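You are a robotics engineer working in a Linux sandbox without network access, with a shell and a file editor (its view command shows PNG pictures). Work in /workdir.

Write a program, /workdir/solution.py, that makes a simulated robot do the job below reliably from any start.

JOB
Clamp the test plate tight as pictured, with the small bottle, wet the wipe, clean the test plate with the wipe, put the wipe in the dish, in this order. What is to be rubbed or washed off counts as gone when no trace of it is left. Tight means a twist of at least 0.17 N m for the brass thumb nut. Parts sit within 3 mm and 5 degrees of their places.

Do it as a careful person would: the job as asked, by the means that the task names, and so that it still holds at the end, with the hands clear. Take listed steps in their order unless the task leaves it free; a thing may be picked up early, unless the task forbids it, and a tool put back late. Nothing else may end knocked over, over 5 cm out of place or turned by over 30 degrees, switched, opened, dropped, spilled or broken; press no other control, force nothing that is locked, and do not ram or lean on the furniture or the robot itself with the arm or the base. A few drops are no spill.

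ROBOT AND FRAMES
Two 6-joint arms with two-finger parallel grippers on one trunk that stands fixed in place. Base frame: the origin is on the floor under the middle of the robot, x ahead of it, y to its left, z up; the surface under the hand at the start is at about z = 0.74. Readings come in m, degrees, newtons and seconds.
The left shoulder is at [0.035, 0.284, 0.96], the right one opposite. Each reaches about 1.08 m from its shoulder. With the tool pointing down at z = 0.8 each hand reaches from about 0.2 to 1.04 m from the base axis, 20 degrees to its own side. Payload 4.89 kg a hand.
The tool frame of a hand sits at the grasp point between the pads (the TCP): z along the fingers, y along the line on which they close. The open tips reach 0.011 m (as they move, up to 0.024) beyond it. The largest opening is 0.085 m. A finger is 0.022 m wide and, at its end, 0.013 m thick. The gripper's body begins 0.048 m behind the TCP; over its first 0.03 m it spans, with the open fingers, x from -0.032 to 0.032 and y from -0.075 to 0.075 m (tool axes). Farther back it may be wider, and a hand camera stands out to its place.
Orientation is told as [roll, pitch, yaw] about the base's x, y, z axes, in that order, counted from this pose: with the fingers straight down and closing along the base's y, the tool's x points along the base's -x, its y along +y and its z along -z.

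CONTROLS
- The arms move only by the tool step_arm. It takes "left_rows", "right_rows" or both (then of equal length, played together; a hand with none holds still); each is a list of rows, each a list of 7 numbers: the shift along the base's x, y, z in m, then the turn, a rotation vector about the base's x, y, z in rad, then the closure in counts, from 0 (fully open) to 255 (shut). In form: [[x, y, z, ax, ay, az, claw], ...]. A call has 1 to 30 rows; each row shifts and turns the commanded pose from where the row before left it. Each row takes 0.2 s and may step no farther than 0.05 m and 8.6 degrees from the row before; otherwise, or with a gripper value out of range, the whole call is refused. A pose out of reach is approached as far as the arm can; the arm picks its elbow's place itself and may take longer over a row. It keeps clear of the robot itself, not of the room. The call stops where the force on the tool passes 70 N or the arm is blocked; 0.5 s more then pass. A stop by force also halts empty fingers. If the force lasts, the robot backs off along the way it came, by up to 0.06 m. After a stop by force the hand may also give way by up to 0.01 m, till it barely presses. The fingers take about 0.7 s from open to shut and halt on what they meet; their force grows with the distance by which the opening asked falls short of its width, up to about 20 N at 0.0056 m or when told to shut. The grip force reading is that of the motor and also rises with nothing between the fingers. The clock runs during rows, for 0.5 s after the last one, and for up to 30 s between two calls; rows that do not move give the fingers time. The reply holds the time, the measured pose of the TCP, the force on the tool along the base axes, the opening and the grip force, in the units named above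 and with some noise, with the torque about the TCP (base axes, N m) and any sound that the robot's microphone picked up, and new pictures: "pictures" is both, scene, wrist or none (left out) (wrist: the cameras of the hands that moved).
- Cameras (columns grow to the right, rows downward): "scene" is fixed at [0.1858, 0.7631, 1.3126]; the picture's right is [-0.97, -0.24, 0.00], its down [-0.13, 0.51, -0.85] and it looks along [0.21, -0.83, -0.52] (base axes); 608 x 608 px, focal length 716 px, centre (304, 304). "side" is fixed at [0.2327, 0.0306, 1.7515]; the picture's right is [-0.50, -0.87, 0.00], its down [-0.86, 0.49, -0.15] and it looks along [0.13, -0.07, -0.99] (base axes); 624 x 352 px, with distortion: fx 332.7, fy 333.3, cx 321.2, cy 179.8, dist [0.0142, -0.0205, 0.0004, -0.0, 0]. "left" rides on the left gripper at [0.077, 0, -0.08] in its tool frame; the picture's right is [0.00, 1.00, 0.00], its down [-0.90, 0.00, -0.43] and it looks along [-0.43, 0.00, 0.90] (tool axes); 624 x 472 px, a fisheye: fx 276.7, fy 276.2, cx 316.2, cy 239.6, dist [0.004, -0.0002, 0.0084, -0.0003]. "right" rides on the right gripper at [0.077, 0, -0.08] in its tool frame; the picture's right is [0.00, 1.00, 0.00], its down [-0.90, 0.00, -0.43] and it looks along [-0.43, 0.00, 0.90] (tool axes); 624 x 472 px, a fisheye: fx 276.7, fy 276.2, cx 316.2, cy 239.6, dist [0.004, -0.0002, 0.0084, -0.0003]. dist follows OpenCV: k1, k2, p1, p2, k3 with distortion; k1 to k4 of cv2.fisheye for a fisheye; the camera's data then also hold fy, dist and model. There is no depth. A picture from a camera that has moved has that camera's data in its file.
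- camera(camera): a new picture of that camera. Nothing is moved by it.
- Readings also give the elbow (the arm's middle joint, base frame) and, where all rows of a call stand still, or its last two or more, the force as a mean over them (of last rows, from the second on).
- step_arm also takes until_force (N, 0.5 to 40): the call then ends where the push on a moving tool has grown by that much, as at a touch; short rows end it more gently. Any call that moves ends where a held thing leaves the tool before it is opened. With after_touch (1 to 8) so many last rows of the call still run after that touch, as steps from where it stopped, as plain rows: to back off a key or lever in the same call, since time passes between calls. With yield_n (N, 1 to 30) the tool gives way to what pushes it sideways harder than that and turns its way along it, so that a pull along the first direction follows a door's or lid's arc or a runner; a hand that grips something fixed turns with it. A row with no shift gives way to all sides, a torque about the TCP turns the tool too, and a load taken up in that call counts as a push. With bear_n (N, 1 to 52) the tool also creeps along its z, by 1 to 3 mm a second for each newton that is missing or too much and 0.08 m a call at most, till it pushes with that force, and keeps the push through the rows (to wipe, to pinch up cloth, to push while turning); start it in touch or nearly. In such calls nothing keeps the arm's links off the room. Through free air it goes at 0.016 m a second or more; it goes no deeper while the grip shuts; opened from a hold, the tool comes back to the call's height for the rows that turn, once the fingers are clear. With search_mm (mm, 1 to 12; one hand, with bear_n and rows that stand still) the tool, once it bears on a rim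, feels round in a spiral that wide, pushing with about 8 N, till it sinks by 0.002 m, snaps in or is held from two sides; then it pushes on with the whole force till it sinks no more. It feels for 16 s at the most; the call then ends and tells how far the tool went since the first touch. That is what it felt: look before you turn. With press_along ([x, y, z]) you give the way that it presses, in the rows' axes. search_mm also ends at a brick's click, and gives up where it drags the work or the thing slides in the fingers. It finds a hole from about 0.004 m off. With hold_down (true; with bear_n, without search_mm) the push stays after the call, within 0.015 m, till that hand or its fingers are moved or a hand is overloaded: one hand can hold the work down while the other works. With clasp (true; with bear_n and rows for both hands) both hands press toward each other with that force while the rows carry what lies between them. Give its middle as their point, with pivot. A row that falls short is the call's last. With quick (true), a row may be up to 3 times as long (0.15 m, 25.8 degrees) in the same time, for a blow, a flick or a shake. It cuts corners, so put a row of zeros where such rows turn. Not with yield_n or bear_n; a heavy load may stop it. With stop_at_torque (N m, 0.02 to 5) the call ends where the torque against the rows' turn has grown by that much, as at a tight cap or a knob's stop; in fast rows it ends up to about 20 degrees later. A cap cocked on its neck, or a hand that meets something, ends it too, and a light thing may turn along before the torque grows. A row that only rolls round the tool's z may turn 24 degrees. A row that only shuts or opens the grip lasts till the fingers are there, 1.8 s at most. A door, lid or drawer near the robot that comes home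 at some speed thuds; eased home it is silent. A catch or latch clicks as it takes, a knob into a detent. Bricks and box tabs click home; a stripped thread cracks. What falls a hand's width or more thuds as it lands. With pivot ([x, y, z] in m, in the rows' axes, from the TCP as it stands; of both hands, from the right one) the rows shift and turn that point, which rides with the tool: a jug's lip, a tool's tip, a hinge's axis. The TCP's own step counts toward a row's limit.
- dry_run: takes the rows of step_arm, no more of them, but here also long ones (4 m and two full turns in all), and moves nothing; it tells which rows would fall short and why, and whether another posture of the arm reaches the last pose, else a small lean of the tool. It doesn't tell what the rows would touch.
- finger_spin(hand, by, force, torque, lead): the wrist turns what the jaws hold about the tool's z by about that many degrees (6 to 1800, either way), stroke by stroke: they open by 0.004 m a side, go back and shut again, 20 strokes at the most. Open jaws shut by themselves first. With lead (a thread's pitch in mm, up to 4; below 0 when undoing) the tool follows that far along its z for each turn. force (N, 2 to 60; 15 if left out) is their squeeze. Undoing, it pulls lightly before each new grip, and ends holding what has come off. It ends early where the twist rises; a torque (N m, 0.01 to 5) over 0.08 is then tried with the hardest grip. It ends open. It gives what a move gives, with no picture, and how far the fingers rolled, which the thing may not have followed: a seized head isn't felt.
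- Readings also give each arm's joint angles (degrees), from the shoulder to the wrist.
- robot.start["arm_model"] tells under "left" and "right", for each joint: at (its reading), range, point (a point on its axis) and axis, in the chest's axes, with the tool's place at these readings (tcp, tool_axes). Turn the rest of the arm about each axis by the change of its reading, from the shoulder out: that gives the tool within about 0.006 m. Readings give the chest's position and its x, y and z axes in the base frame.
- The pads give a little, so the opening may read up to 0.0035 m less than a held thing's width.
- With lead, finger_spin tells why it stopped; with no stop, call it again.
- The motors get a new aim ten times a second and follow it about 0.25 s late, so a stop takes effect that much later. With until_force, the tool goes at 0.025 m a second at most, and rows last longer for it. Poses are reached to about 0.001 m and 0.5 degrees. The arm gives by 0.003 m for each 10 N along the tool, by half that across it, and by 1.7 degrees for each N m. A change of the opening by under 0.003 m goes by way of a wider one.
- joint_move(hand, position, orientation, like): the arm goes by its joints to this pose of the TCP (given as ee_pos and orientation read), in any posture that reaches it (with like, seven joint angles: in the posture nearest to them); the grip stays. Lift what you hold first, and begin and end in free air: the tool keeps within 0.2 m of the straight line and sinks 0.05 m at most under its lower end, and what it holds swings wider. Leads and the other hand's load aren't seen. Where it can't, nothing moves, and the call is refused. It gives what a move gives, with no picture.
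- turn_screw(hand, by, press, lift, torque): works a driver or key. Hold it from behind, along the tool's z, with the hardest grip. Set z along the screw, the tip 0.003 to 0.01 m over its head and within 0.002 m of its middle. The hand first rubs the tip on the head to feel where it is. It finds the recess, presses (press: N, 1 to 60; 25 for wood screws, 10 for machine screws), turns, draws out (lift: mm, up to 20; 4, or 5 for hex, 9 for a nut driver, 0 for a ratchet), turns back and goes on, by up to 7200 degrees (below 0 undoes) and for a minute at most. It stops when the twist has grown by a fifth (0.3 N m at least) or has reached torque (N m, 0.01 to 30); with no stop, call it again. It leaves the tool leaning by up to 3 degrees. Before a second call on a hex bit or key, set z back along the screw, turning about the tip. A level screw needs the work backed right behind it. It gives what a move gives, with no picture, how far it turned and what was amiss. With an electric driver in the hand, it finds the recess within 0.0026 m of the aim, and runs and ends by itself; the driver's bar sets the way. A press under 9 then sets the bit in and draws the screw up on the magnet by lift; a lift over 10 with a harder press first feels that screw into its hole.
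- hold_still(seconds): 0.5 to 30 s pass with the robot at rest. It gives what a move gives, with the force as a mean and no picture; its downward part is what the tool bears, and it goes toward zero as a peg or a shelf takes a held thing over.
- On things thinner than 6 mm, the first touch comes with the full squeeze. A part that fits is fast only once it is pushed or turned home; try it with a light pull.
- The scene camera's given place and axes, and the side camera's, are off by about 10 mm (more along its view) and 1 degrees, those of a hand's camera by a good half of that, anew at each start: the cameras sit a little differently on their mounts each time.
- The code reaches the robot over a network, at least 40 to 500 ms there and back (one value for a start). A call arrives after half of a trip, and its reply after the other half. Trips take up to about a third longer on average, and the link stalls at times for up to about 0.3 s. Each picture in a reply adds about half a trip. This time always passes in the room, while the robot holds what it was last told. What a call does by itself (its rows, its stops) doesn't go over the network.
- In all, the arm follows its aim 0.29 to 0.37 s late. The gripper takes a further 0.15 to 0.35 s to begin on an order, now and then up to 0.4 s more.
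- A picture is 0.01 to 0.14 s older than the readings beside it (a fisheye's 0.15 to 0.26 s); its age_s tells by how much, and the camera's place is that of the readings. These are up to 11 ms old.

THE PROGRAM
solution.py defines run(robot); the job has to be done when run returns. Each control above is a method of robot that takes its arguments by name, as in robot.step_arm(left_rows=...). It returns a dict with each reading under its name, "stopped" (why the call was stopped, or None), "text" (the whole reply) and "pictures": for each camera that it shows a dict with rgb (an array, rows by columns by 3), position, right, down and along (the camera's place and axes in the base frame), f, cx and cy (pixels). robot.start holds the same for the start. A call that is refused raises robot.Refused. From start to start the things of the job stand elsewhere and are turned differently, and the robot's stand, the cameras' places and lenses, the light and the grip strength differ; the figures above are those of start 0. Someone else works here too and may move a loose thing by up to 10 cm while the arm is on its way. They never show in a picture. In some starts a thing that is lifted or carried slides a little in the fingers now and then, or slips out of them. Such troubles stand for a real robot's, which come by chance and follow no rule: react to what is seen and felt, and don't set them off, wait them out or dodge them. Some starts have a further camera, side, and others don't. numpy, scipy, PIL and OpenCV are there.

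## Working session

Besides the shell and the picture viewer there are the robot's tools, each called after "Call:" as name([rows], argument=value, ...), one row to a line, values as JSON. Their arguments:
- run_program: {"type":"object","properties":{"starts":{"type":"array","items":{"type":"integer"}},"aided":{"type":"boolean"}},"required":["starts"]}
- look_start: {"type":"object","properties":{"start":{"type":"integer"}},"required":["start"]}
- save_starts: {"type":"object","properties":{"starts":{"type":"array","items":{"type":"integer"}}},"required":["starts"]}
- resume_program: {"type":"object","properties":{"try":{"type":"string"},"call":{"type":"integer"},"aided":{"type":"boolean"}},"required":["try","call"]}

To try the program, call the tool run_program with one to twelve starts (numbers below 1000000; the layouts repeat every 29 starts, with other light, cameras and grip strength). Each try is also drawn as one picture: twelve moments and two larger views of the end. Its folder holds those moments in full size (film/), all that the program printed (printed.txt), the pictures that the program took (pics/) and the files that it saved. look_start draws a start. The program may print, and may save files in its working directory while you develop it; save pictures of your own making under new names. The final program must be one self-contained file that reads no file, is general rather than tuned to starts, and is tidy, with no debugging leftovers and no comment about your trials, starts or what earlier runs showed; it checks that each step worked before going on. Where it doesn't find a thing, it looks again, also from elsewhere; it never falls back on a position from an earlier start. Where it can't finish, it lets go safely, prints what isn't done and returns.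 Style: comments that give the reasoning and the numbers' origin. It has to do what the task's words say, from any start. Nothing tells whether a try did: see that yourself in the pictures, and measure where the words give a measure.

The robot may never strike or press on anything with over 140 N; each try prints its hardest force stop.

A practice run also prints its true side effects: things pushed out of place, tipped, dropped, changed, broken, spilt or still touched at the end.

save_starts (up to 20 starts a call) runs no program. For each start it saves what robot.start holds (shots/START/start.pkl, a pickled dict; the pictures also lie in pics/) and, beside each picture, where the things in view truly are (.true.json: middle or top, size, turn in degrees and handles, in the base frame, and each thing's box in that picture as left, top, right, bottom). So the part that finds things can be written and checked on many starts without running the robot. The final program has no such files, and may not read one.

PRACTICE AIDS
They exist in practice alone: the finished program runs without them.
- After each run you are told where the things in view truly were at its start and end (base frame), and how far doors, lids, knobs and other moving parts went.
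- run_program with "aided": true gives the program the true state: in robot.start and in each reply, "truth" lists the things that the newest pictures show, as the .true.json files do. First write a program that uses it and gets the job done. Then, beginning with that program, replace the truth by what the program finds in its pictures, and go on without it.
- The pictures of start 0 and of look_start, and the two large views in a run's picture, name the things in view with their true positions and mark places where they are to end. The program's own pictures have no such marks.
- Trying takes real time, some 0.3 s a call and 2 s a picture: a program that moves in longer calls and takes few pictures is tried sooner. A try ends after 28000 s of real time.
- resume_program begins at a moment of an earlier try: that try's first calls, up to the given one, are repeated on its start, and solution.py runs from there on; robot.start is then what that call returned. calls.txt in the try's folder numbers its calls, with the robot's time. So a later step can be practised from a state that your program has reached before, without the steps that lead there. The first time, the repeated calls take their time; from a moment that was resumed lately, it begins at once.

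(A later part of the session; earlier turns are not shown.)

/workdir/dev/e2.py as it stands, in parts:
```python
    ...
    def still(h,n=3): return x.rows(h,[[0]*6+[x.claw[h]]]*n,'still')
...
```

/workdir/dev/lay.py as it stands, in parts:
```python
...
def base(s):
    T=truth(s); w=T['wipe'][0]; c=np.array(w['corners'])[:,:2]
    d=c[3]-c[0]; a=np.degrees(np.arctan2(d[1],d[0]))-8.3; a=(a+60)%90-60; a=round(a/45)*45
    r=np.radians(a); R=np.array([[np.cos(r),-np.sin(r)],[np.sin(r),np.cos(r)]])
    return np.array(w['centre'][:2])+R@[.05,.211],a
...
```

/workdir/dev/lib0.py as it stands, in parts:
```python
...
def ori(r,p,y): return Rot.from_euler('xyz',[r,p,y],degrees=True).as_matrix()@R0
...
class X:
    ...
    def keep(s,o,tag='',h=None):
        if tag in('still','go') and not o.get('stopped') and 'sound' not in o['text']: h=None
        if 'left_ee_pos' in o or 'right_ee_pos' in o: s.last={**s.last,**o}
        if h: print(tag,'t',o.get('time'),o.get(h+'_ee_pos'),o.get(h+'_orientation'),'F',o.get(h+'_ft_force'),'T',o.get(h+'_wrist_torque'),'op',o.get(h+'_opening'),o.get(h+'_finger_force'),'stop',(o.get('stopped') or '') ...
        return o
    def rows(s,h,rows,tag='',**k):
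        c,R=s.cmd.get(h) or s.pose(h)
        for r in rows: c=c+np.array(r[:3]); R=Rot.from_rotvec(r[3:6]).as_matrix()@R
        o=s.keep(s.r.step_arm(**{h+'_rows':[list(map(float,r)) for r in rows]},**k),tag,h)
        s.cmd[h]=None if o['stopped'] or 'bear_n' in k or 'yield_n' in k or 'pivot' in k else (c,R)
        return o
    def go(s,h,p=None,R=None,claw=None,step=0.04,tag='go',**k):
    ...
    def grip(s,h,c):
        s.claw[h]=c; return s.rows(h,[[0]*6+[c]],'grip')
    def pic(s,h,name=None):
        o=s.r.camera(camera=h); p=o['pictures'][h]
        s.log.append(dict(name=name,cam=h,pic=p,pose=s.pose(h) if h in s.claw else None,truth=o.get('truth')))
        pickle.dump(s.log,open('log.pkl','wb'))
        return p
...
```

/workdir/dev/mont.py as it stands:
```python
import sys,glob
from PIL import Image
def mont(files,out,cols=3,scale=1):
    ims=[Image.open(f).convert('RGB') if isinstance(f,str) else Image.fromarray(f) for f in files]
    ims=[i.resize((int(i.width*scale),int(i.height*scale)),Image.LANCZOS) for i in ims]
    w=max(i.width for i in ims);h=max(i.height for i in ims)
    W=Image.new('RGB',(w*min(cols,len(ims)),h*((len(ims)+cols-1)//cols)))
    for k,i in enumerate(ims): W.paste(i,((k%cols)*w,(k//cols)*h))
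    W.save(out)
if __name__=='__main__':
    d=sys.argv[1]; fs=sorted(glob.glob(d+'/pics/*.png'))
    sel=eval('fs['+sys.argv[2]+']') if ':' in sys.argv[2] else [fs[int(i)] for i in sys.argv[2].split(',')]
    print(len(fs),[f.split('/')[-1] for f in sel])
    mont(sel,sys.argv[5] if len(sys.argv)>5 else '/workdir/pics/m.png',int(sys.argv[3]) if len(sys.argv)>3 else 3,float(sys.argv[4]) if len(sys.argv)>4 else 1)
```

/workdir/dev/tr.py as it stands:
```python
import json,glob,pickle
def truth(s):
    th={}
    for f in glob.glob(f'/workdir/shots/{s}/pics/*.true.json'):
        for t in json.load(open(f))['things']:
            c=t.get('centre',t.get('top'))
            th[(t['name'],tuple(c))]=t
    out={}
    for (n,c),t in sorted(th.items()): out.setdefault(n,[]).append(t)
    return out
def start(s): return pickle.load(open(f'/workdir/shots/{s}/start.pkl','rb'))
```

```bash
cd /workdir && cat > dev/e17.py <<'E'
def run(robot):
    x=X(robot); h='right'; x.claw[h]=255
    def w(): x.pic(h); t=[t for t in x.log[-1]['truth'] if t['name'] in('wipe',)]; print('   ',t and (t[0]['centre'],t[0]['top_z'],t[0]['corners']))
    x.go(h,[.352,.024,.80],ori(0,0,90),claw=95); x.still(h,3); w()
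    x.go(h,[.352,.024,.783]); x.by(h,[0,0,-.02],until_force=3,tag='down'); w()
    x.rows(h,[[0]*6+[c] for c in (110,125,140,155,170,180,190,190,190)],'pinch',bear_n=3); x.claw[h]=190; w()
    x.by(h,[0,0,.01],tag='up'); w()
    x.by(h,[0,0,.03],tag='up'); x.still(h,10); w()
    d=x.truth('dish',h); c=np.array(d['centre'])
    x.go(h,[c[0],c[1],.82],ori(0,0,d['yaw']+180 if d['yaw']<0 else d['yaw'])); w()
    x.go(h,[c[0],c[1],.78]); x.by(h,[0,0,-.03],until_force=2,tag='down'); w()
    x.by(h,[0,0,.002]); x.grip(h,120); w(); x.by(h,[0,0,.05]); w()
    n=np.array([.388,-.246,.769])
    t=x.truth('brass thumb nut',h,near=n[:2]); n[:2]=t['centre'][:2]
    x.go(h,[c[0],c[1],.97]); x.go(h,[n[0],n[1],.97],ori(0,0,0)); x.go(h,[n[0],n[1],.80],claw=130)
    t=x.truth('brass thumb nut',h,near=n[:2]); n[:2]=t['centre'][:2]
    x.go(h,[n[0],n[1],.80]); x.go(h,n)
    x.go(h,[n[0],n[1],.97]) ; x.go(h,[.35,-.05,.97]); x.go(h,[.35,-.05,.9],ori(0,0,60),claw=160)
    for by in (30,60,100,150,200,300,100):
        print('j7 before',x.last['right_joint angles'][6],'by',by)
        o=x.keep(robot.finger_spin(hand=h,by=by,lead=1.0,torque=0.25),'spin',h); print(x.last['right_joint angles'][6]); x.cmd={}
        x.go(h,R=ori(0,0,0)); x.go(h,R=ori(0,0,60)); x.still(h)
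E
cat dev/lib0.py dev/e17.py > solution.py; python3 - <<'E'
import sys; sys.path.insert(0,'dev')
from tr import *
T=truth(3); print(T['brass thumb nut'],T['small bottle'],T['dish'])
E
```

```text
[{'name': 'brass thumb nut', 'centre': [0.391, -0.246, 0.747], 'size': [0.025, 0.025, 0.015], 'yaw': -42.0, 'tilt': 0, 'foot_top_z': [0.74, 0.755]}, {'name': 'brass thumb nut', 'centre': [0.582, 0.122, 0.747], 'size': [0.025, 0.025, 0.015], 'yaw': -120.0, 'tilt': 0, 'foot_top_z': [0.74, 0.755], 'box': [143, 159, 163, 180]}] [{'name': 'small bottle', 'centre': [0.524, -0.283, 0.813], 'size': [0.05, 0.049, 0.146], 'yaw': -145.0, 'tilt': 0, 'foot_top_z': [0.74, 0.886], 'box': [-1, 150, 16, 182]}] [{'name': 'dish', 'centre': [0.559, -0.142, 0.751], 'size': [0.13, 0.11, 0.022], 'yaw': -110.0, 'tilt': 0, 'foot_top_z': [0.74, 0.762], 'box': [11, 123, 77, 217]}]
```

Call:
resume_program(try="024_start3", call=277, aided=true)

```text
start 3: the program ran to its end; ended at 623 s after 62 calls; force stops 0; side effects: none; picture: runs/028_start3/film.png
truly, at the start (base frame, m): test plate middle [0.346, 0.209, 0.749], turned -89.0 degrees; head clamp bar middle [0.461, 0.255, 0.746], turned -92.0 degrees; tail clamp bar middle [0.523, 0.138, 0.747], turned -85.0 degrees; brass thumb nut middle [0.391, -0.246, 0.747], turned -42.0 degrees; brass thumb nut middle [0.582, 0.122, 0.747], turned -120.0 degrees; small bottle middle [0.524, -0.283, 0.813], turned -145.0 degrees; wipe middle [0.302, -0.26, 0.743]; waste top [0.559, -0.142, 0.744], turned -110.0 degrees; small bottle flip lid middle [0.542, -0.309, 0.902], turned to 130.0 degrees (shut 0.0, open 140.0); small bottle cap middle [0.524, -0.283, 0.88], turned -145.0 degrees; keeper cap middle [0.402, 0.59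, 0.874], turned -90.0 degrees; scrap tray middle [0.402, 0.455, 0.757], turned -90.0 degrees; dish middle [0.559, -0.142, 0.751], turned -110.0 degrees; leaflet middle [0.751, 0.035, 0.873], turned -91.0 degrees; leaflet middle [0.691, 0.695, 0.873], turned -90.0 degrees; gum pipe middle [0.402, 0.695, 0.853], turned -90.0 degrees
truly, at the end (base frame, m): test plate middle [0.353, -0.05, 0.765], turned -90.0 degrees; head clamp bar middle [0.406, -0.049, 0.763], turned -90.0 degrees; tail clamp bar middle [0.289, -0.05, 0.764], turned -90.0 degrees; brass thumb nut middle [0.391, -0.246, 0.747], turned -42.0 degrees; brass thumb nut middle [0.406, 0.01, 0.777], turned -142.0 degrees; small bottle middle [0.524, -0.283, 0.813], turned -143.0 degrees; wipe middle [0.559, -0.144, 0.746]; waste top [0.559, -0.142, 0.744], turned -110.0 degrees; dish middle [0.559, -0.142, 0.751], turned -110.0 degrees; small bottle cap middle [0.524, -0.283, 0.88], turned -143.0 degrees; scrap tray middle [0.402, 0.455, 0.757], turned -90.0 degrees; small bottle flip lid middle [0.543, -0.307, 0.902], turned to 129.9 degrees (shut 0.0, open 140.0); keeper cap middle [0.402, 0.59, 0.874], turned -90.0 degrees; leaflet middle [0.751, 0.035, 0.873], turned -91.0 degrees; gum pipe middle [0.402, 0.695, 0.853], turned -90.0 degrees; steel roller middle [0.402, 0.695, 0.819], turned -90.0 degrees
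truly, parts that move: small bottle flip lid turns from 0 (shut) to 140 (open) degrees: 130 at the start, 129.9 to 130 on the way, 129.9 at the end
, [0.594, -0.12, 0.798], [0.552, -0.108, 0.799]])
down t 544.9 [0.5581, -0.1429, 0.7678] [-0.1, -0.1, 70.2] F [0.5, 0.0, -0.1] T [0.03, 0.02, 0.04] op 0.0215 2.6 stop stopped in row 1 (right hand): the force on the tool changed by as much as was asked; the commanded pose now lies on the row's line, as far along as the tool got []
    ([0.558, -0.143, 0.747], 0.748, [[0.521, -0.164, 0.746], [0.569, -0.176, 0.747], [0.594, -0.121, 0.746], [0.552, -0.109, 0.746]])
grip t 547.5 [0.5582, -0.1428, 0.7687] [-0.1, -0.2, 70.2] F [-1.2, -0.1, -0.4] T [-0.03, -0.03, -0.02] op 0.0448 0.0 stop  []
    ([0.559, -0.144, 0.746], 0.747, [[0.525, -0.17, 0.746], [0.583, -0.174, 0.746], [0.591, -0.117, 0.746], [0.538, -0.112, 0.746]])
    ([0.559, -0.144, 0.746], 0.747, [[0.525, -0.17, 0.746], [0.583, -0.174, 0.746], [0.591, -0.117, 0.746], [0.538, -0.112, 0.746]])
truth brass thumb nut [0.391, -0.246, 0.747] -42.0 0
truth brass thumb nut [0.391, -0.246, 0.747] -42.0 0
j7 before -24.3 by 30
spin t 566.2 [0.3508, -0.0503, 0.8999] [0.2, 0.3, 59.6] F [-0.1, 0.9, 0.4] T [-0.01, -0.01, -0.03] op 0.0 35.1 stop the jaws are shut, and hold nothing ['fingers rolled: 0.0', 'strokes: 0']
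-24.3
j7 before -24.8 by 60
spin t 574.7 [0.3509, -0.0504, 0.8999] [-0.2, -0.2, 60.0] F [0.2, 0.3, 0.0] T [0.02, -0.01, -0.02] op 0.0001 34.4 stop the jaws are shut, and hold nothing ['fingers rolled: 0.0', 'strokes: 0']
-24.7
j7 before -25.0 by 100
spin t 583.2 [0.3507, -0.0505, 0.9004] [0.1, 0.0, 60.2] F [-0.4, 0.7, -0.6] T [-0.04, 0.0, -0.01] op 0.0003 35.0 stop the jaws are shut, and hold nothing ['fingers rolled: 0.0', 'strokes: 0']
-25.0
j7 before -24.7 by 150
spin t 591.5 [0.3506, -0.0503, 0.9002] [0.1, 0.0, 60.0] F [-0.4, 1.2, 0.4] T [-0.01, 0.01, -0.01] op 0.0002 34.8 stop the jaws are shut, and hold nothing ['fingers rolled: 0.0', 'strokes: 0']
-24.7
j7 before -24.9 by 200
spin t 599.8 [0.3509, -0.0504, 0.9002] [0.1, 0.0, 60.1] F [0.0, -0.2, 0.6] T [0.03, 0.0, 0.01] op 0.0 34.5 stop the jaws are shut, and hold nothing ['fingers rolled: 0.0', 'strokes: 0']
-24.9
j7 before -24.6 by 300
spin t 608.3 [0.3509, -0.0505, 0.9002] [-0.1, -0.1, 59.9] F [-0.2, 0.5, 0.5] T [-0.04, -0.01, 0.02] op 0.0 34.9 stop the jaws are shut, and hold nothing ['fingers rolled: 0.0', 'strokes: 0']
-24.6
j7 before -24.8 by 100
spin t 616.8 [0.3509, -0.0506, 0.9001] [0.0, 0.1, 60.1] F [1.2, -0.4, 0.0] T [-0.02, 0.0, -0.03] op 0.0001 34.4 stop the jaws are shut, and hold nothing ['fingers rolled: 0.0', 'strokes: 0']
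-24.8
```

```bash
cd /workdir && head -16 runs/028_start3/printed.txt | cut -c1-260; python3 dev/mont.py runs/028_start3 0:9 3 0.8; cat > dev/e18.py <<'E'
def run(robot):
    x=X(robot); h='left'; x.claw[h]=255
    for by in (30,60,100,150,200,100):
        print('j7 before',x.last['left_joint angles'][6],'by',by)
        o=x.keep(robot.finger_spin(hand=h,by=by,lead=1.0,torque=0.25),'spin',h); print(x.last['left_joint angles'][6]); x.cmd={}; x.claw[h]=143
        x.truth('brass thumb nut',h,near=(.4,0))
        x.go(h,R=ori(0,0,-60)); x.go(h,R=ori(0,0,0)); x.still(h)
    x.go(h,R=ori(0,0,80))
    for by in (100,100,100,100):
        print('j7 before',x.last['left_joint angles'][6],'by',by)
        o=x.keep(robot.finger_spin(hand=h,by=by,lead=1.0,torque=0.25),'spin',h); print(x.last['left_joint angles'][6]); x.cmd={}; x.claw[h]=143
        x.truth('brass thumb nut',h,near=(.4,0))
E
cat dev/lib0.py dev/e18.py > solution.py; sed -n 100,108p runs/009_start3/calls.txt
```

```text
    ([0.352, 0.024, 0.759], 0.76, [[0.325, 0.054, 0.759], [0.323, -0.007, 0.759], [0.382, -0.004, 0.759], [0.38, 0.055, 0.759]])
down t 519.9 [0.3522, 0.0241, 0.7769] [0.1, 0.2, 89.9] F [0.3, 0.3, 0.8] T [0.0, 0.0, -0.02] op 0.0532 0.1 stop stopped in row 1 (right hand): the force on the tool changed by as much as was asked; the commanded pose now lies on the row's line, as far along as
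    ([0.352, 0.024, 0.759], 0.76, [[0.325, 0.054, 0.759], [0.323, -0.007, 0.759], [0.382, -0.004, 0.759], [0.38, 0.055, 0.759]])
pinch t 534.5 [0.3527, 0.0251, 0.7807] [0.0, 0.2, 89.9] F [0.4, 0.6, 3.6] T [0.05, -0.01, -0.03] op 0.022 3.3 stop  []
    ([0.352, 0.024, 0.759], 0.76, [[0.322, -0.001, 0.76], [0.378, -0.003, 0.759], [0.38, 0.05, 0.759], [0.331, 0.053, 0.759]])
up t 535.6 [0.3525, 0.0247, 0.7896] [0.0, 0.2, 89.9] F [0.6, 0.0, 0.7] T [-0.01, 0.01, 0.0] op 0.022 3.9 stop  []
    ([0.352, 0.024, 0.768], 0.769, [[0.321, -0.001, 0.767], [0.377, -0.003, 0.767], [0.38, 0.05, 0.768], [0.331, 0.053, 0.768]])
up t 536.7 [0.3526, 0.0247, 0.8191] [0.0, 0.2, 89.9] F [0.2, -0.1, -0.2] T [0.0, 0.01, 0.0] op 0.022 3.5 stop  []
    ([0.352, 0.024, 0.797], 0.799, [[0.322, -0.001, 0.797], [0.377, -0.003, 0.797], [0.38, 0.05, 0.797], [0.331, 0.053, 0.797]])
truth dish [0.559, -0.142, 0.751] -110.0 0
    ([0.558, -0.142, 0.799], 0.8, [[0.522, -0.163, 0.798], [0.569, -0.176, 0.799], [0.594, -0.12, 0.798], [0.552, -0.108, 0.799]])
down t 544.9 [0.5581, -0.1429, 0.7678] [-0.1, -0.1, 70.2] F [0.5, 0.0, -0.1] T [0.03, 0.02, 0.04] op 0.0215 2.6 stop stopped in row 1 (right hand): the force on the tool changed by as much as was asked; the commanded pose now lies on the row's line, as far alo
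    ([0.558, -0.143, 0.747], 0.748, [[0.521, -0.164, 0.746], [0.569, -0.176, 0.747], [0.594, -0.121, 0.746], [0.552, -0.109, 0.746]])
grip t 547.5 [0.5582, -0.1428, 0.7687] [-0.1, -0.2, 70.2] F [-1.2, -0.1, -0.4] T [-0.03, -0.03, -0.02] op 0.0448 0.0 stop  []
    ([0.559, -0.144, 0.746], 0.747, [[0.525, -0.17, 0.746], [0.583, -0.174, 0.746], [0.591, -0.117, 0.746], [0.538, -0.112, 0.746]])
    ([0.559, -0.144, 0.746], 0.747, [[0.525, -0.17, 0.746], [0.583, -0.174, 0.746], [0.591, -0.117, 0.746], [0.538, -0.112, 0.746]])
13 ['324_right.png', '327_right.png', '330_right.png', '333_right.png', '335_right.png', '338_right.png', '339_right.png', '341_right.png', '344_right.png']
100 111.9 s camera
101 112.9 s step_arm
102 113.8 s step_arm
103 113.9 s camera
104 115.7 s step_arm
105 115.8 s camera
106 159.0 s finger_spin
107 159.1 s camera
```

View /workdir/pics/m.png

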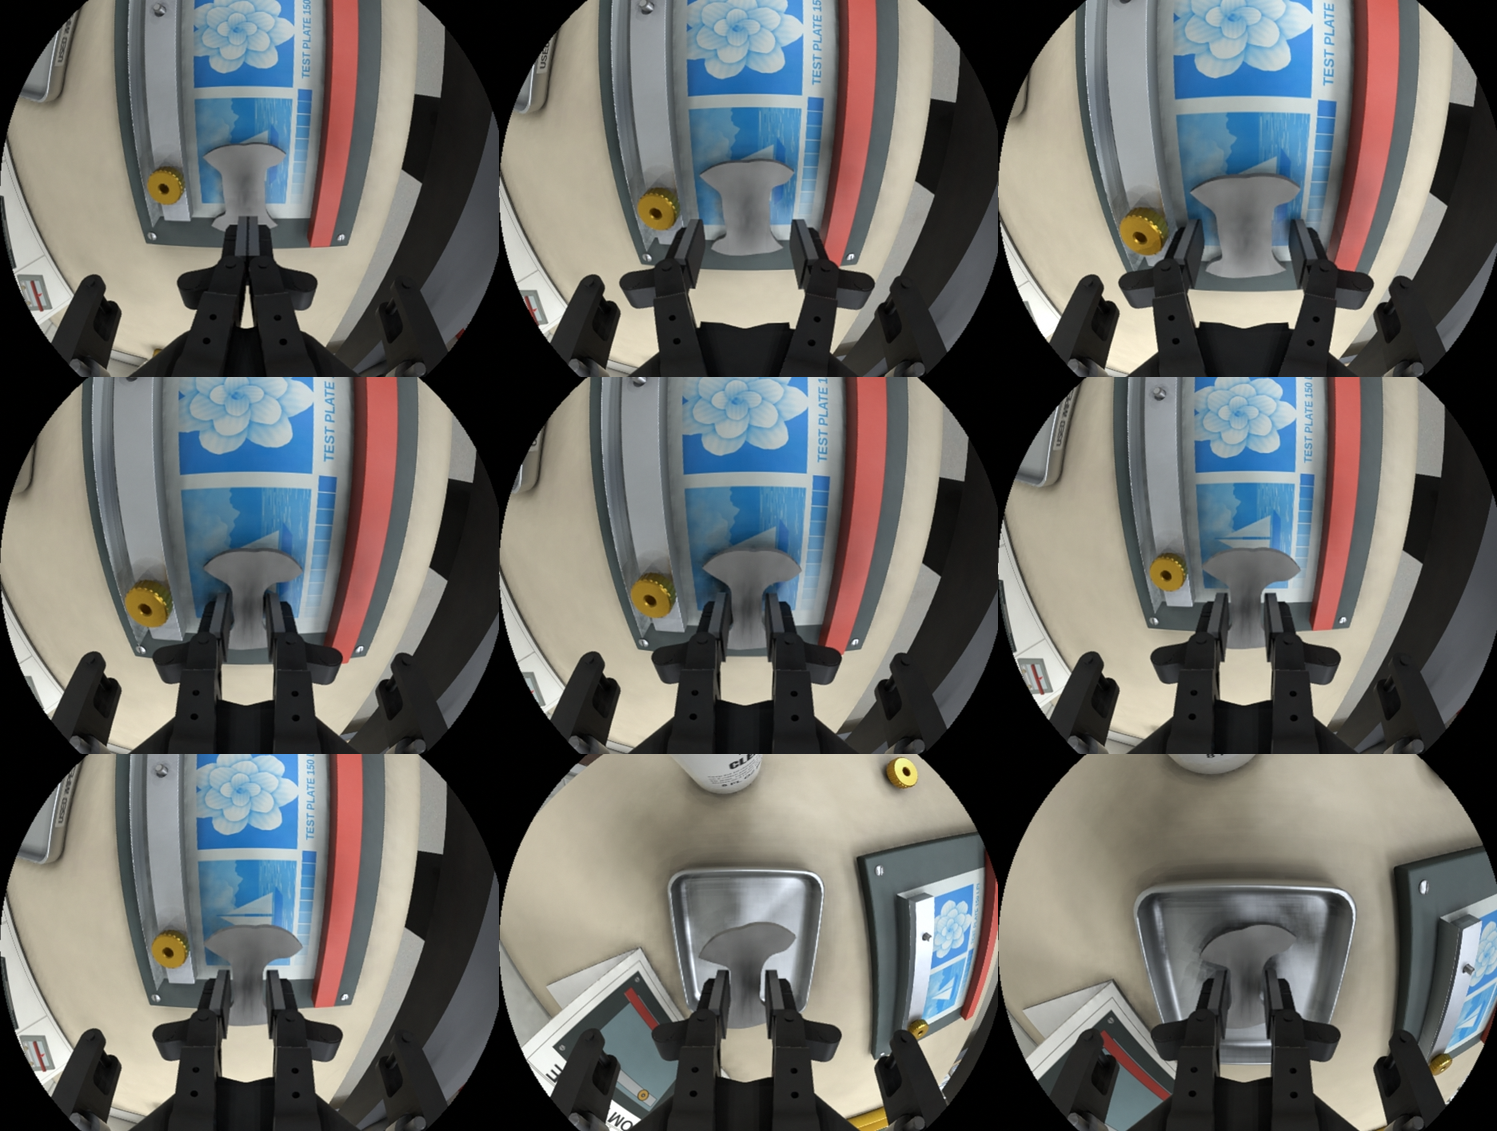

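Call:
resume_program(try="009_start3", call=105, aided=true)

```text
start 3: the program ran to its end; ended at 264 s after 39 calls; force stops 0; side effects: none; picture: runs/029_start3/film.png
truly, at the start (base frame, m): test plate middle [0.346, 0.209, 0.749], turned -89.0 degrees; head clamp bar middle [0.461, 0.255, 0.746], turned -92.0 degrees; tail clamp bar middle [0.523, 0.138, 0.747], turned -85.0 degrees; brass thumb nut middle [0.391, -0.246, 0.747], turned -42.0 degrees; brass thumb nut middle [0.582, 0.122, 0.747], turned -120.0 degrees; small bottle middle [0.524, -0.283, 0.813], turned -145.0 degrees; wipe middle [0.302, -0.26, 0.743]; waste top [0.559, -0.142, 0.744], turned -110.0 degrees; small bottle flip lid middle [0.542, -0.309, 0.902], turned to 130.0 degrees (shut 0.0, open 140.0); small bottle cap middle [0.524, -0.283, 0.88], turned -145.0 degrees; keeper cap middle [0.402, 0.59, 0.874], turned -90.0 degrees; scrap tray middle [0.402, 0.455, 0.757], turned -90.0 degrees; dish middle [0.559, -0.142, 0.751], turned -110.0 degrees; leaflet middle [0.751, 0.035, 0.873], turned -91.0 degrees; leaflet middle [0.691, 0.695, 0.873], turned -90.0 degrees; gum pipe middle [0.402, 0.695, 0.853], turned -90.0 degrees
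truly, at the end (base frame, m): test plate middle [0.353, -0.05, 0.765], turned -90.0 degrees; head clamp bar middle [0.406, -0.049, 0.763], turned -90.0 degrees; tail clamp bar middle [0.523, 0.138, 0.747], turned -85.0 degrees; brass thumb nut middle [0.391, -0.246, 0.747], turned -42.0 degrees; brass thumb nut middle [0.406, 0.01, 0.78], turned -79.0 degrees; small bottle middle [0.524, -0.283, 0.813], turned -145.0 degrees; wipe middle [0.302, -0.26, 0.743]; waste top [0.559, -0.142, 0.744], turned -110.0 degrees; dish middle [0.559, -0.142, 0.751], turned -110.0 degrees; small bottle flip lid middle [0.542, -0.309, 0.902], turned to 130.0 degrees (shut 0.0, open 140.0); small bottle cap middle [0.524, -0.283, 0.88], turned -145.0 degrees; leaflet middle [0.751, 0.035, 0.873], turned -91.0 degrees; scrap tray middle [0.402, 0.455, 0.757], turned -90.0 degrees
truly, parts that move: small bottle flip lid turns from 0 (shut) to 140 (open) degrees: 130 at the start, 130 to 130 on the way, 130 at the end
j7 before 35.7 by 30
spin t 120.8 [0.4058, 0.0112, 0.8038] [0.3, -0.1, -29.9] F [-0.4, 0.3, -0.3] T [0.05, -0.01, -0.04] op 0.0376 0.0 stop  ['fingers rolled: 30.0', 'strokes: 1']
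5.5
truth brass thumb nut [0.406, 0.01, 0.783] -148.0 0
j7 before 35.4 by 60
spin t 133.2 [0.406, 0.0103, 0.8032] [-0.2, -0.2, -59.8] F [0.4, -0.5, -0.1] T [0.01, 0.01, 0.02] op 0.0376 0.0 stop  ['fingers rolled: 60.0', 'strokes: 1']
-24.6
truth brass thumb nut [0.406, 0.01, 0.783] 152.0 0
j7 before 35.2 by 100
spin t 146.1 [0.4061, 0.0102, 0.8029] [0.2, 0.3, -100.1] F [-0.2, -0.1, -0.3] T [-0.02, 0.01, -0.01] op 0.0376 0.0 stop  ['fingers rolled: 100.0', 'strokes: 2']
-64.6
truth brass thumb nut [0.406, 0.01, 0.783] 52.0 0
j7 before 35.0 by 150
spin t 160.5 [0.406, 0.01, 0.8027] [0.1, 0.0, -150.2] F [-0.3, 0.3, -0.7] T [0.02, 0.0, -0.02] op 0.0376 0.1 stop  ['fingers rolled: 150.0', 'strokes: 2']
-114.8
truth brass thumb nut [0.406, 0.01, 0.782] -98.0 0
j7 before 35.5 by 200
spin t 186.5 [0.4063, 0.0098, 0.8024] [0.3, 0.1, -19.9] F [-0.5, 0.0, 0.9] T [-0.01, 0.0, -0.02] op 0.0376 0.1 stop  ['fingers rolled: 200.0', 'strokes: 3']
15.6
truth brass thumb nut [0.406, 0.01, 0.782] 61.0 0
j7 before 35.6 by 100
spin t 199.9 [0.406, 0.01, 0.8023] [0.1, -0.1, -99.8] F [0.4, -0.5, 0.1] T [-0.02, -0.01, 0.02] op 0.0376 0.0 stop  ['fingers rolled: 100.0', 'strokes: 2']
-64.4
truth brass thumb nut [0.406, 0.01, 0.781] -39.0 0
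j7 before 115.3 by 100
spin t 216.3 [0.4062, 0.0099, 0.8019] [0.0, 0.2, -19.9] F [0.4, 0.0, -0.5] T [0.0, 0.02, 0.0] op 0.0376 0.0 stop  ['fingers rolled: 100.0', 'strokes: 2']
15.4
truth brass thumb nut [0.406, 0.01, 0.781] -139.0 0
j7 before 15.4 by 100
spin t 224.7 [0.406, 0.0099, 0.8017] [-0.1, -0.2, -120.0] F [0.4, -0.5, -0.2] T [-0.04, 0.0, -0.01] op 0.0376 0.1 stop  ['fingers rolled: 100.0', 'strokes: 2']
-84.7
truth brass thumb nut [0.406, 0.01, 0.781] 121.0 0
j7 before -84.7 by 100
spin t 240.5 [0.4061, 0.0098, 0.8016] [-0.3, -0.5, -160.2] F [0.2, 0.3, 0.0] T [0.02, -0.01, -0.02] op 0.0376 0.1 stop  ['fingers rolled: 100.0', 'strokes: 2']
-124.9
truth brass thumb nut [0.406, 0.01, 0.781] 21.0 0
j7 before -124.9 by 100
spin t 264.0 [0.4061, 0.0097, 0.8017] [-0.5, -0.2, -139.8] F [0.5, -0.2, 0.5] T [0.02, 0.02, 0.02] op 0.0376 0.0 stop  ['fingers rolled: 100.0', 'strokes: 3']
-104.5
truth brass thumb nut [0.406, 0.01, 0.78] -79.0 0
```

```bash
cd /workdir && for r in 006 007 008 009 010 011; do ls runs/${r}_start3/pics/*.png | xargs -n1 basename | tr '\n' ' '; echo; done; python3 - <<'E'
import sys,glob; sys.path.insert(0,'dev')
from mont import mont
g=lambda r:sorted(glob.glob(f'runs/{r}_start3/pics/*left.png'))
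a=g('008');b=g('009');c=g('011')
mont([a[0],a[3],a[4],a[5],a[6],a[7],b[4],b[5],b[7],c[-5],c[-4],c[-3]],'pics/m.png',3,1)
E
```

```text
000_left.png 000_right.png 000_scene.png 000_side.png 048_left.png 053_left.png 056_left.png 060_left.png 061_scene.png 064_left.png 065_scene.png 
000_left.png 000_right.png 000_scene.png 000_side.png 
068_left.png 070_left.png 073_left.png 076_left.png 080_left.png 084_left.png 089_left.png 093_left.png 
097_left.png 099_left.png 102_left.png 105_left.png 109_left.png 113_left.png 118_left.png 122_left.png 125_left.png 127_left.png 130_left.png 
134_left.png 140_left.png 
138_left.png 144_left.png 148_left.png 153_left.png 156_left.png 159_left.png 161_left.png 
```

View /workdir/pics/m.png

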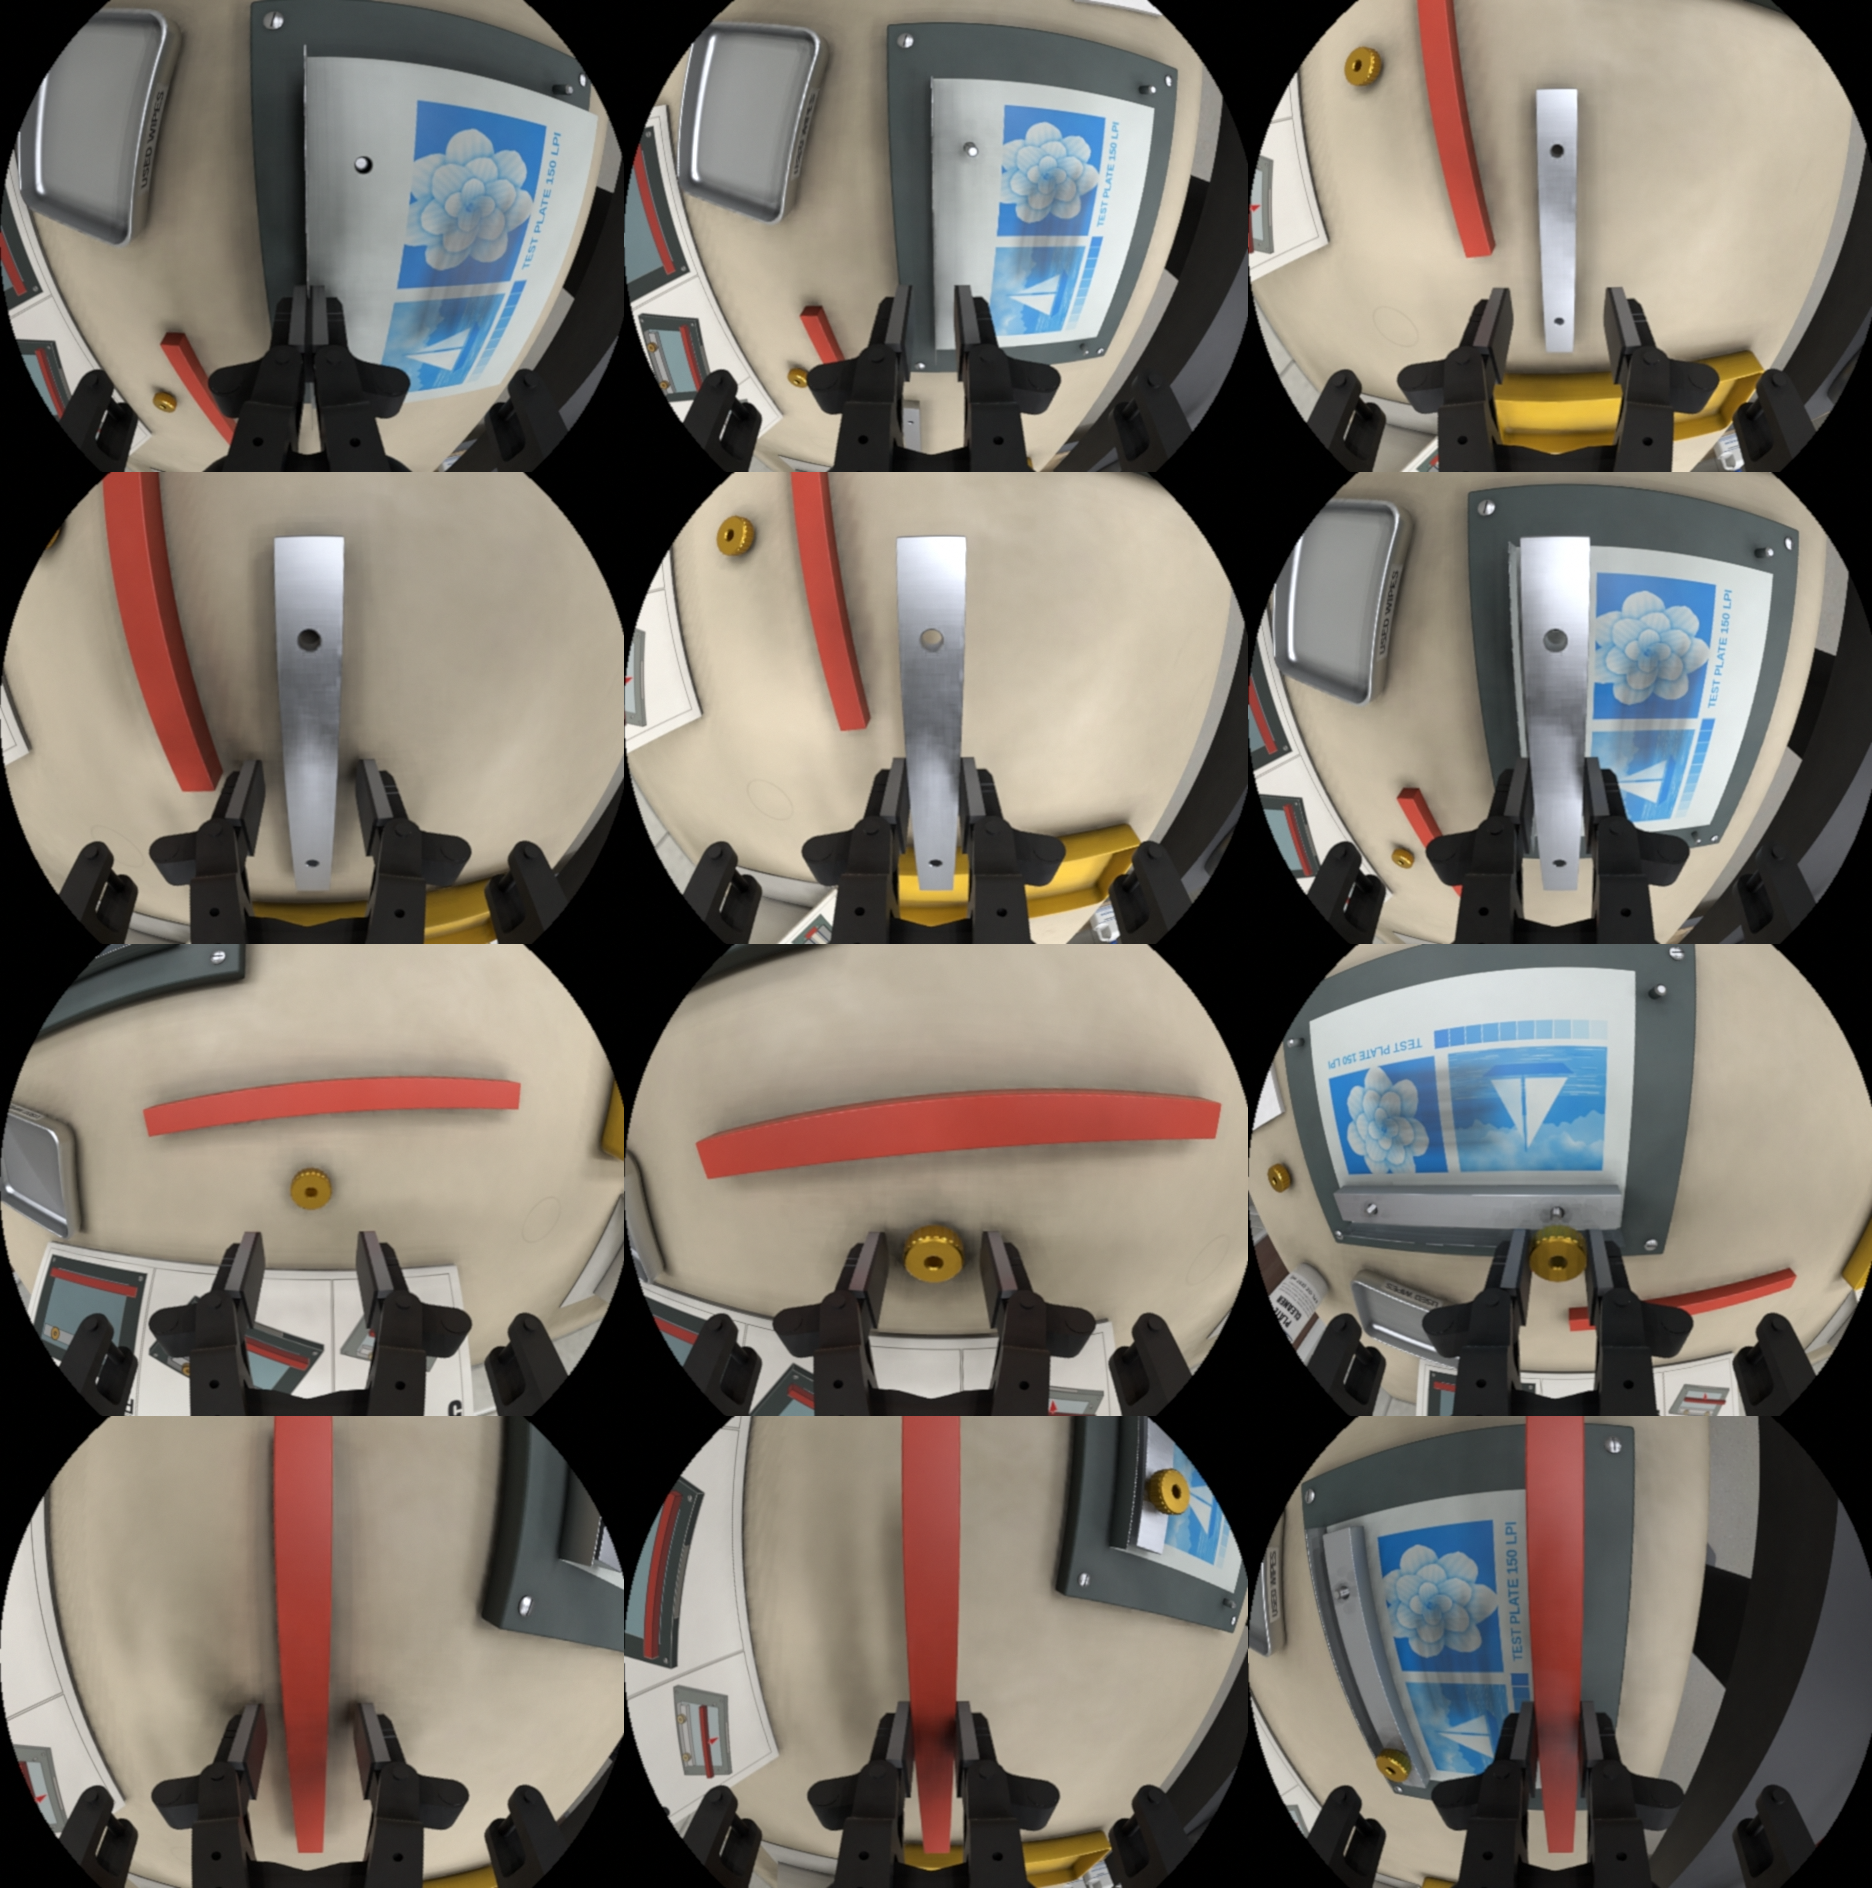

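```bash
cd /workdir && cat > dev/gaps.py <<'E'
import sys; sys.path.insert(0,'/workdir/dev')
from tr import *; from lay import base; import numpy as np
def R(a): a=np.radians(a); return np.array([[np.cos(a),-np.sin(a)],[np.sin(a),np.cos(a)]])
def inside(p,b): q=np.abs((p-b[0])@R(b[2])); return (q<=np.array(b[1])/2).all(-1)
def gap(p,u,v,boxes):
    d=np.arange(0,.06,.0005); P=p+v*d[:,None,None]+u*np.linspace(-.011,.011,5)[None,:,None]
    best=(60,'')
    for n,b in boxes.items():
        k=np.where(inside(P,b).any(1))[0]
        if len(k) and d[k[0]]*1e3<best[0]: best=(round(d[k[0]]*1e3),n)
    return best
for s in range(29):
    T=truth(s); b,a=base(s); B={'base':(b,[.2,.27],a)}
    for n,k in (('plate','test plate'),('head','head clamp bar'),('tail','tail clamp bar'),('dish','dish'),('tray','scrap tray')):
        if k in T: t=T[k][0]; B[n]=(np.array(t['centre'][:2]),t['size'][:2],t['yaw'])
    for i,t in enumerate(T['brass thumb nut']): B['nut%d'%i]=(np.array(t['centre'][:2]),[.025,.025],0)
    out=[]
    c,_,y=B.pop('plate'); u,v=R(y).T; out.append(('lip',[gap(c+v*.075+u*o,u,v,B) for o in(-.03,0,.03)]))
    for n,w in(('head',.011),('tail',.009)):
        c,_,y=B.pop(n); u,v=R(y).T; out.append((n,[min(gap(c+sg*v*w+u*o,u,sg*v,B) for sg in(1,-1)) for o in(-.03,0,.03)]))
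    q=(np.array(T['small bottle'][0]['centre'][:2])-b)@R(a); ly=T['small bottle'][0]['yaw']+90-a
    print(s,[(n,[g[0] for g in l],l[1][1]) for n,l in out if l[1][0]<30],'bottle_b',q.round(3),round(ly),'nuts',[((np.array(t['centre'][:2])-b)@R(a)).round(3).tolist() for t in T['brass thumb nut']])
E
python3 dev/gaps.py; grep -h "^lift" runs/0{06,08,09,11}_start3/printed.txt | cut -c1-200
```

```text
0 [] bottle_b [ 0.025 -0.199] 2 nuts [[0.171, -0.186], [0.215, 0.074]]
1 [] bottle_b [ 0.093 -0.214] 105 nuts [[0.019, -0.207], [0.243, 0.038]]
2 [] bottle_b [0.205 0.054] 192 nuts [[0.113, 0.085], [0.241, 0.251]]
3 [('lip', [28, 27, 26], 'head')] bottle_b [ 0.172 -0.234] -55 nuts [[0.039, -0.197], [0.23, 0.171]]
4 [] bottle_b [0.175 0.01 ] 165 nuts [[0.165, 0.083], [0.182, 0.131]]
5 [] bottle_b [ 0.062 -0.248] 61 nuts [[0.046, -0.16], [0.211, -0.007]]
6 [('head', [26, 24, 22], 'tail')] bottle_b [ 0.08  -0.228] 53 nuts [[0.225, 0.119], [0.234, 0.339]]
7 [('lip', [22, 21, 20], 'head')] bottle_b [ 0.029 -0.183] 249 nuts [[0.06, -0.266], [0.119, 0.118]]
8 [] bottle_b [ 0.036 -0.246] 184 nuts [[0.18, 0.07], [0.201, 0.177]]
9 [] bottle_b [ 0.064 -0.24 ] 162 nuts [[0.188, 0.082], [0.205, 0.138]]
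10 [] bottle_b [ 0.119 -0.253] 222 nuts [[0.054, -0.191], [0.165, 0.104]]
11 [('head', [30, 28, 26], 'tail')] bottle_b [ 0.079 -0.209] 145 nuts [[0.143, 0.045], [0.238, 0.168]]
12 [] bottle_b [ 0.083 -0.239] 177 nuts [[0.083, -0.163], [0.094, 0.183]]
13 [('lip', [29, 26, 22], 'head')] bottle_b [ 0.134 -0.237] -34 nuts [[0.132, -0.004], [0.189, 0.088]]
14 [] bottle_b [ 0.238 -0.205] 258 nuts [[0.157, 0.034], [0.227, 0.092]]
15 [] bottle_b [ 0.064 -0.198] -46 nuts [[0.135, 0.06], [0.151, -0.01]]
16 [] bottle_b [ 0.068 -0.239] 298 nuts [[0.063, -0.176], [0.159, 0.085]]
17 [] bottle_b [ 0.181 -0.223] 142 nuts [[0.034, -0.165], [0.221, 0.186]]
18 [] bottle_b [ 0.16  -0.186] -32 nuts [[0.144, 0.117], [0.214, 0.181]]
19 [] bottle_b [ 0.037 -0.243] 40 nuts [[0.149, 0.106], [0.186, 0.378]]
20 [] bottle_b [ 0.203 -0.256] -31 nuts [[0.07, -0.209], [0.234, 0.081]]
21 [] bottle_b [ 0.13  -0.235] 22 nuts [[0.043, -0.149], [0.207, 0.091]]
22 [] bottle_b [ 0.032 -0.215] 110 nuts [[0.198, 0.23], [0.216, 0.04]]
23 [] bottle_b [ 0.047 -0.241] 96 nuts [[0.138, 0.076], [0.189, 0.26]]
24 [('head', [25, 24, 23], 'tail')] bottle_b [ 0.208 -0.052] -59 nuts [[0.142, -0.022], [0.207, 0.197]]
25 [] bottle_b [ 0.125 -0.047] 203 nuts [[0.198, -0.06], [0.234, 0.169]]
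26 [('head', [28, 28, 28], 'tail')] bottle_b [ 0.036 -0.191] -74 nuts [[0.213, 0.118], [0.251, 0.226]]
27 [] bottle_b [ 0.119 -0.269] 166 nuts [[-0.007, -0.275], [0.148, 0.055]]
28 [] bottle_b [ 0.062 -0.205] 54 nuts [[0.209, 0.001], [0.224, 0.196]]
lift t 56.2 [0.4201, 0.2101, 0.8266] [0.0, 0.0, 90.9] F [-0.1, -0.3, -0.1] T [0.01, 0.01, -0.01] op 0.0008 34.4 stop  []
lift t 82.6 [0.4605, 0.2556, 0.8266] [-0.2, 0.2, 87.9] F [0.1, 0.9, -0.6] T [-0.01, 0.02, -0.04] op 0.0218 43.1 stop  []
lift t 107.4 [0.5818, 0.1231, 0.8267] [0.0, -0.3, 0.0] F [-0.5, 0.4, -0.8] T [-0.01, -0.05, 0.05] op 0.0248 42.7 stop  []
lift t 302.3 [0.5228, 0.1377, 0.8271] [0.2, 0.2, 95.1] F [-0.2, 0.5, -1.6] T [-0.02, -0.02, 0.01] op 0.018 42.7 stop  []
```

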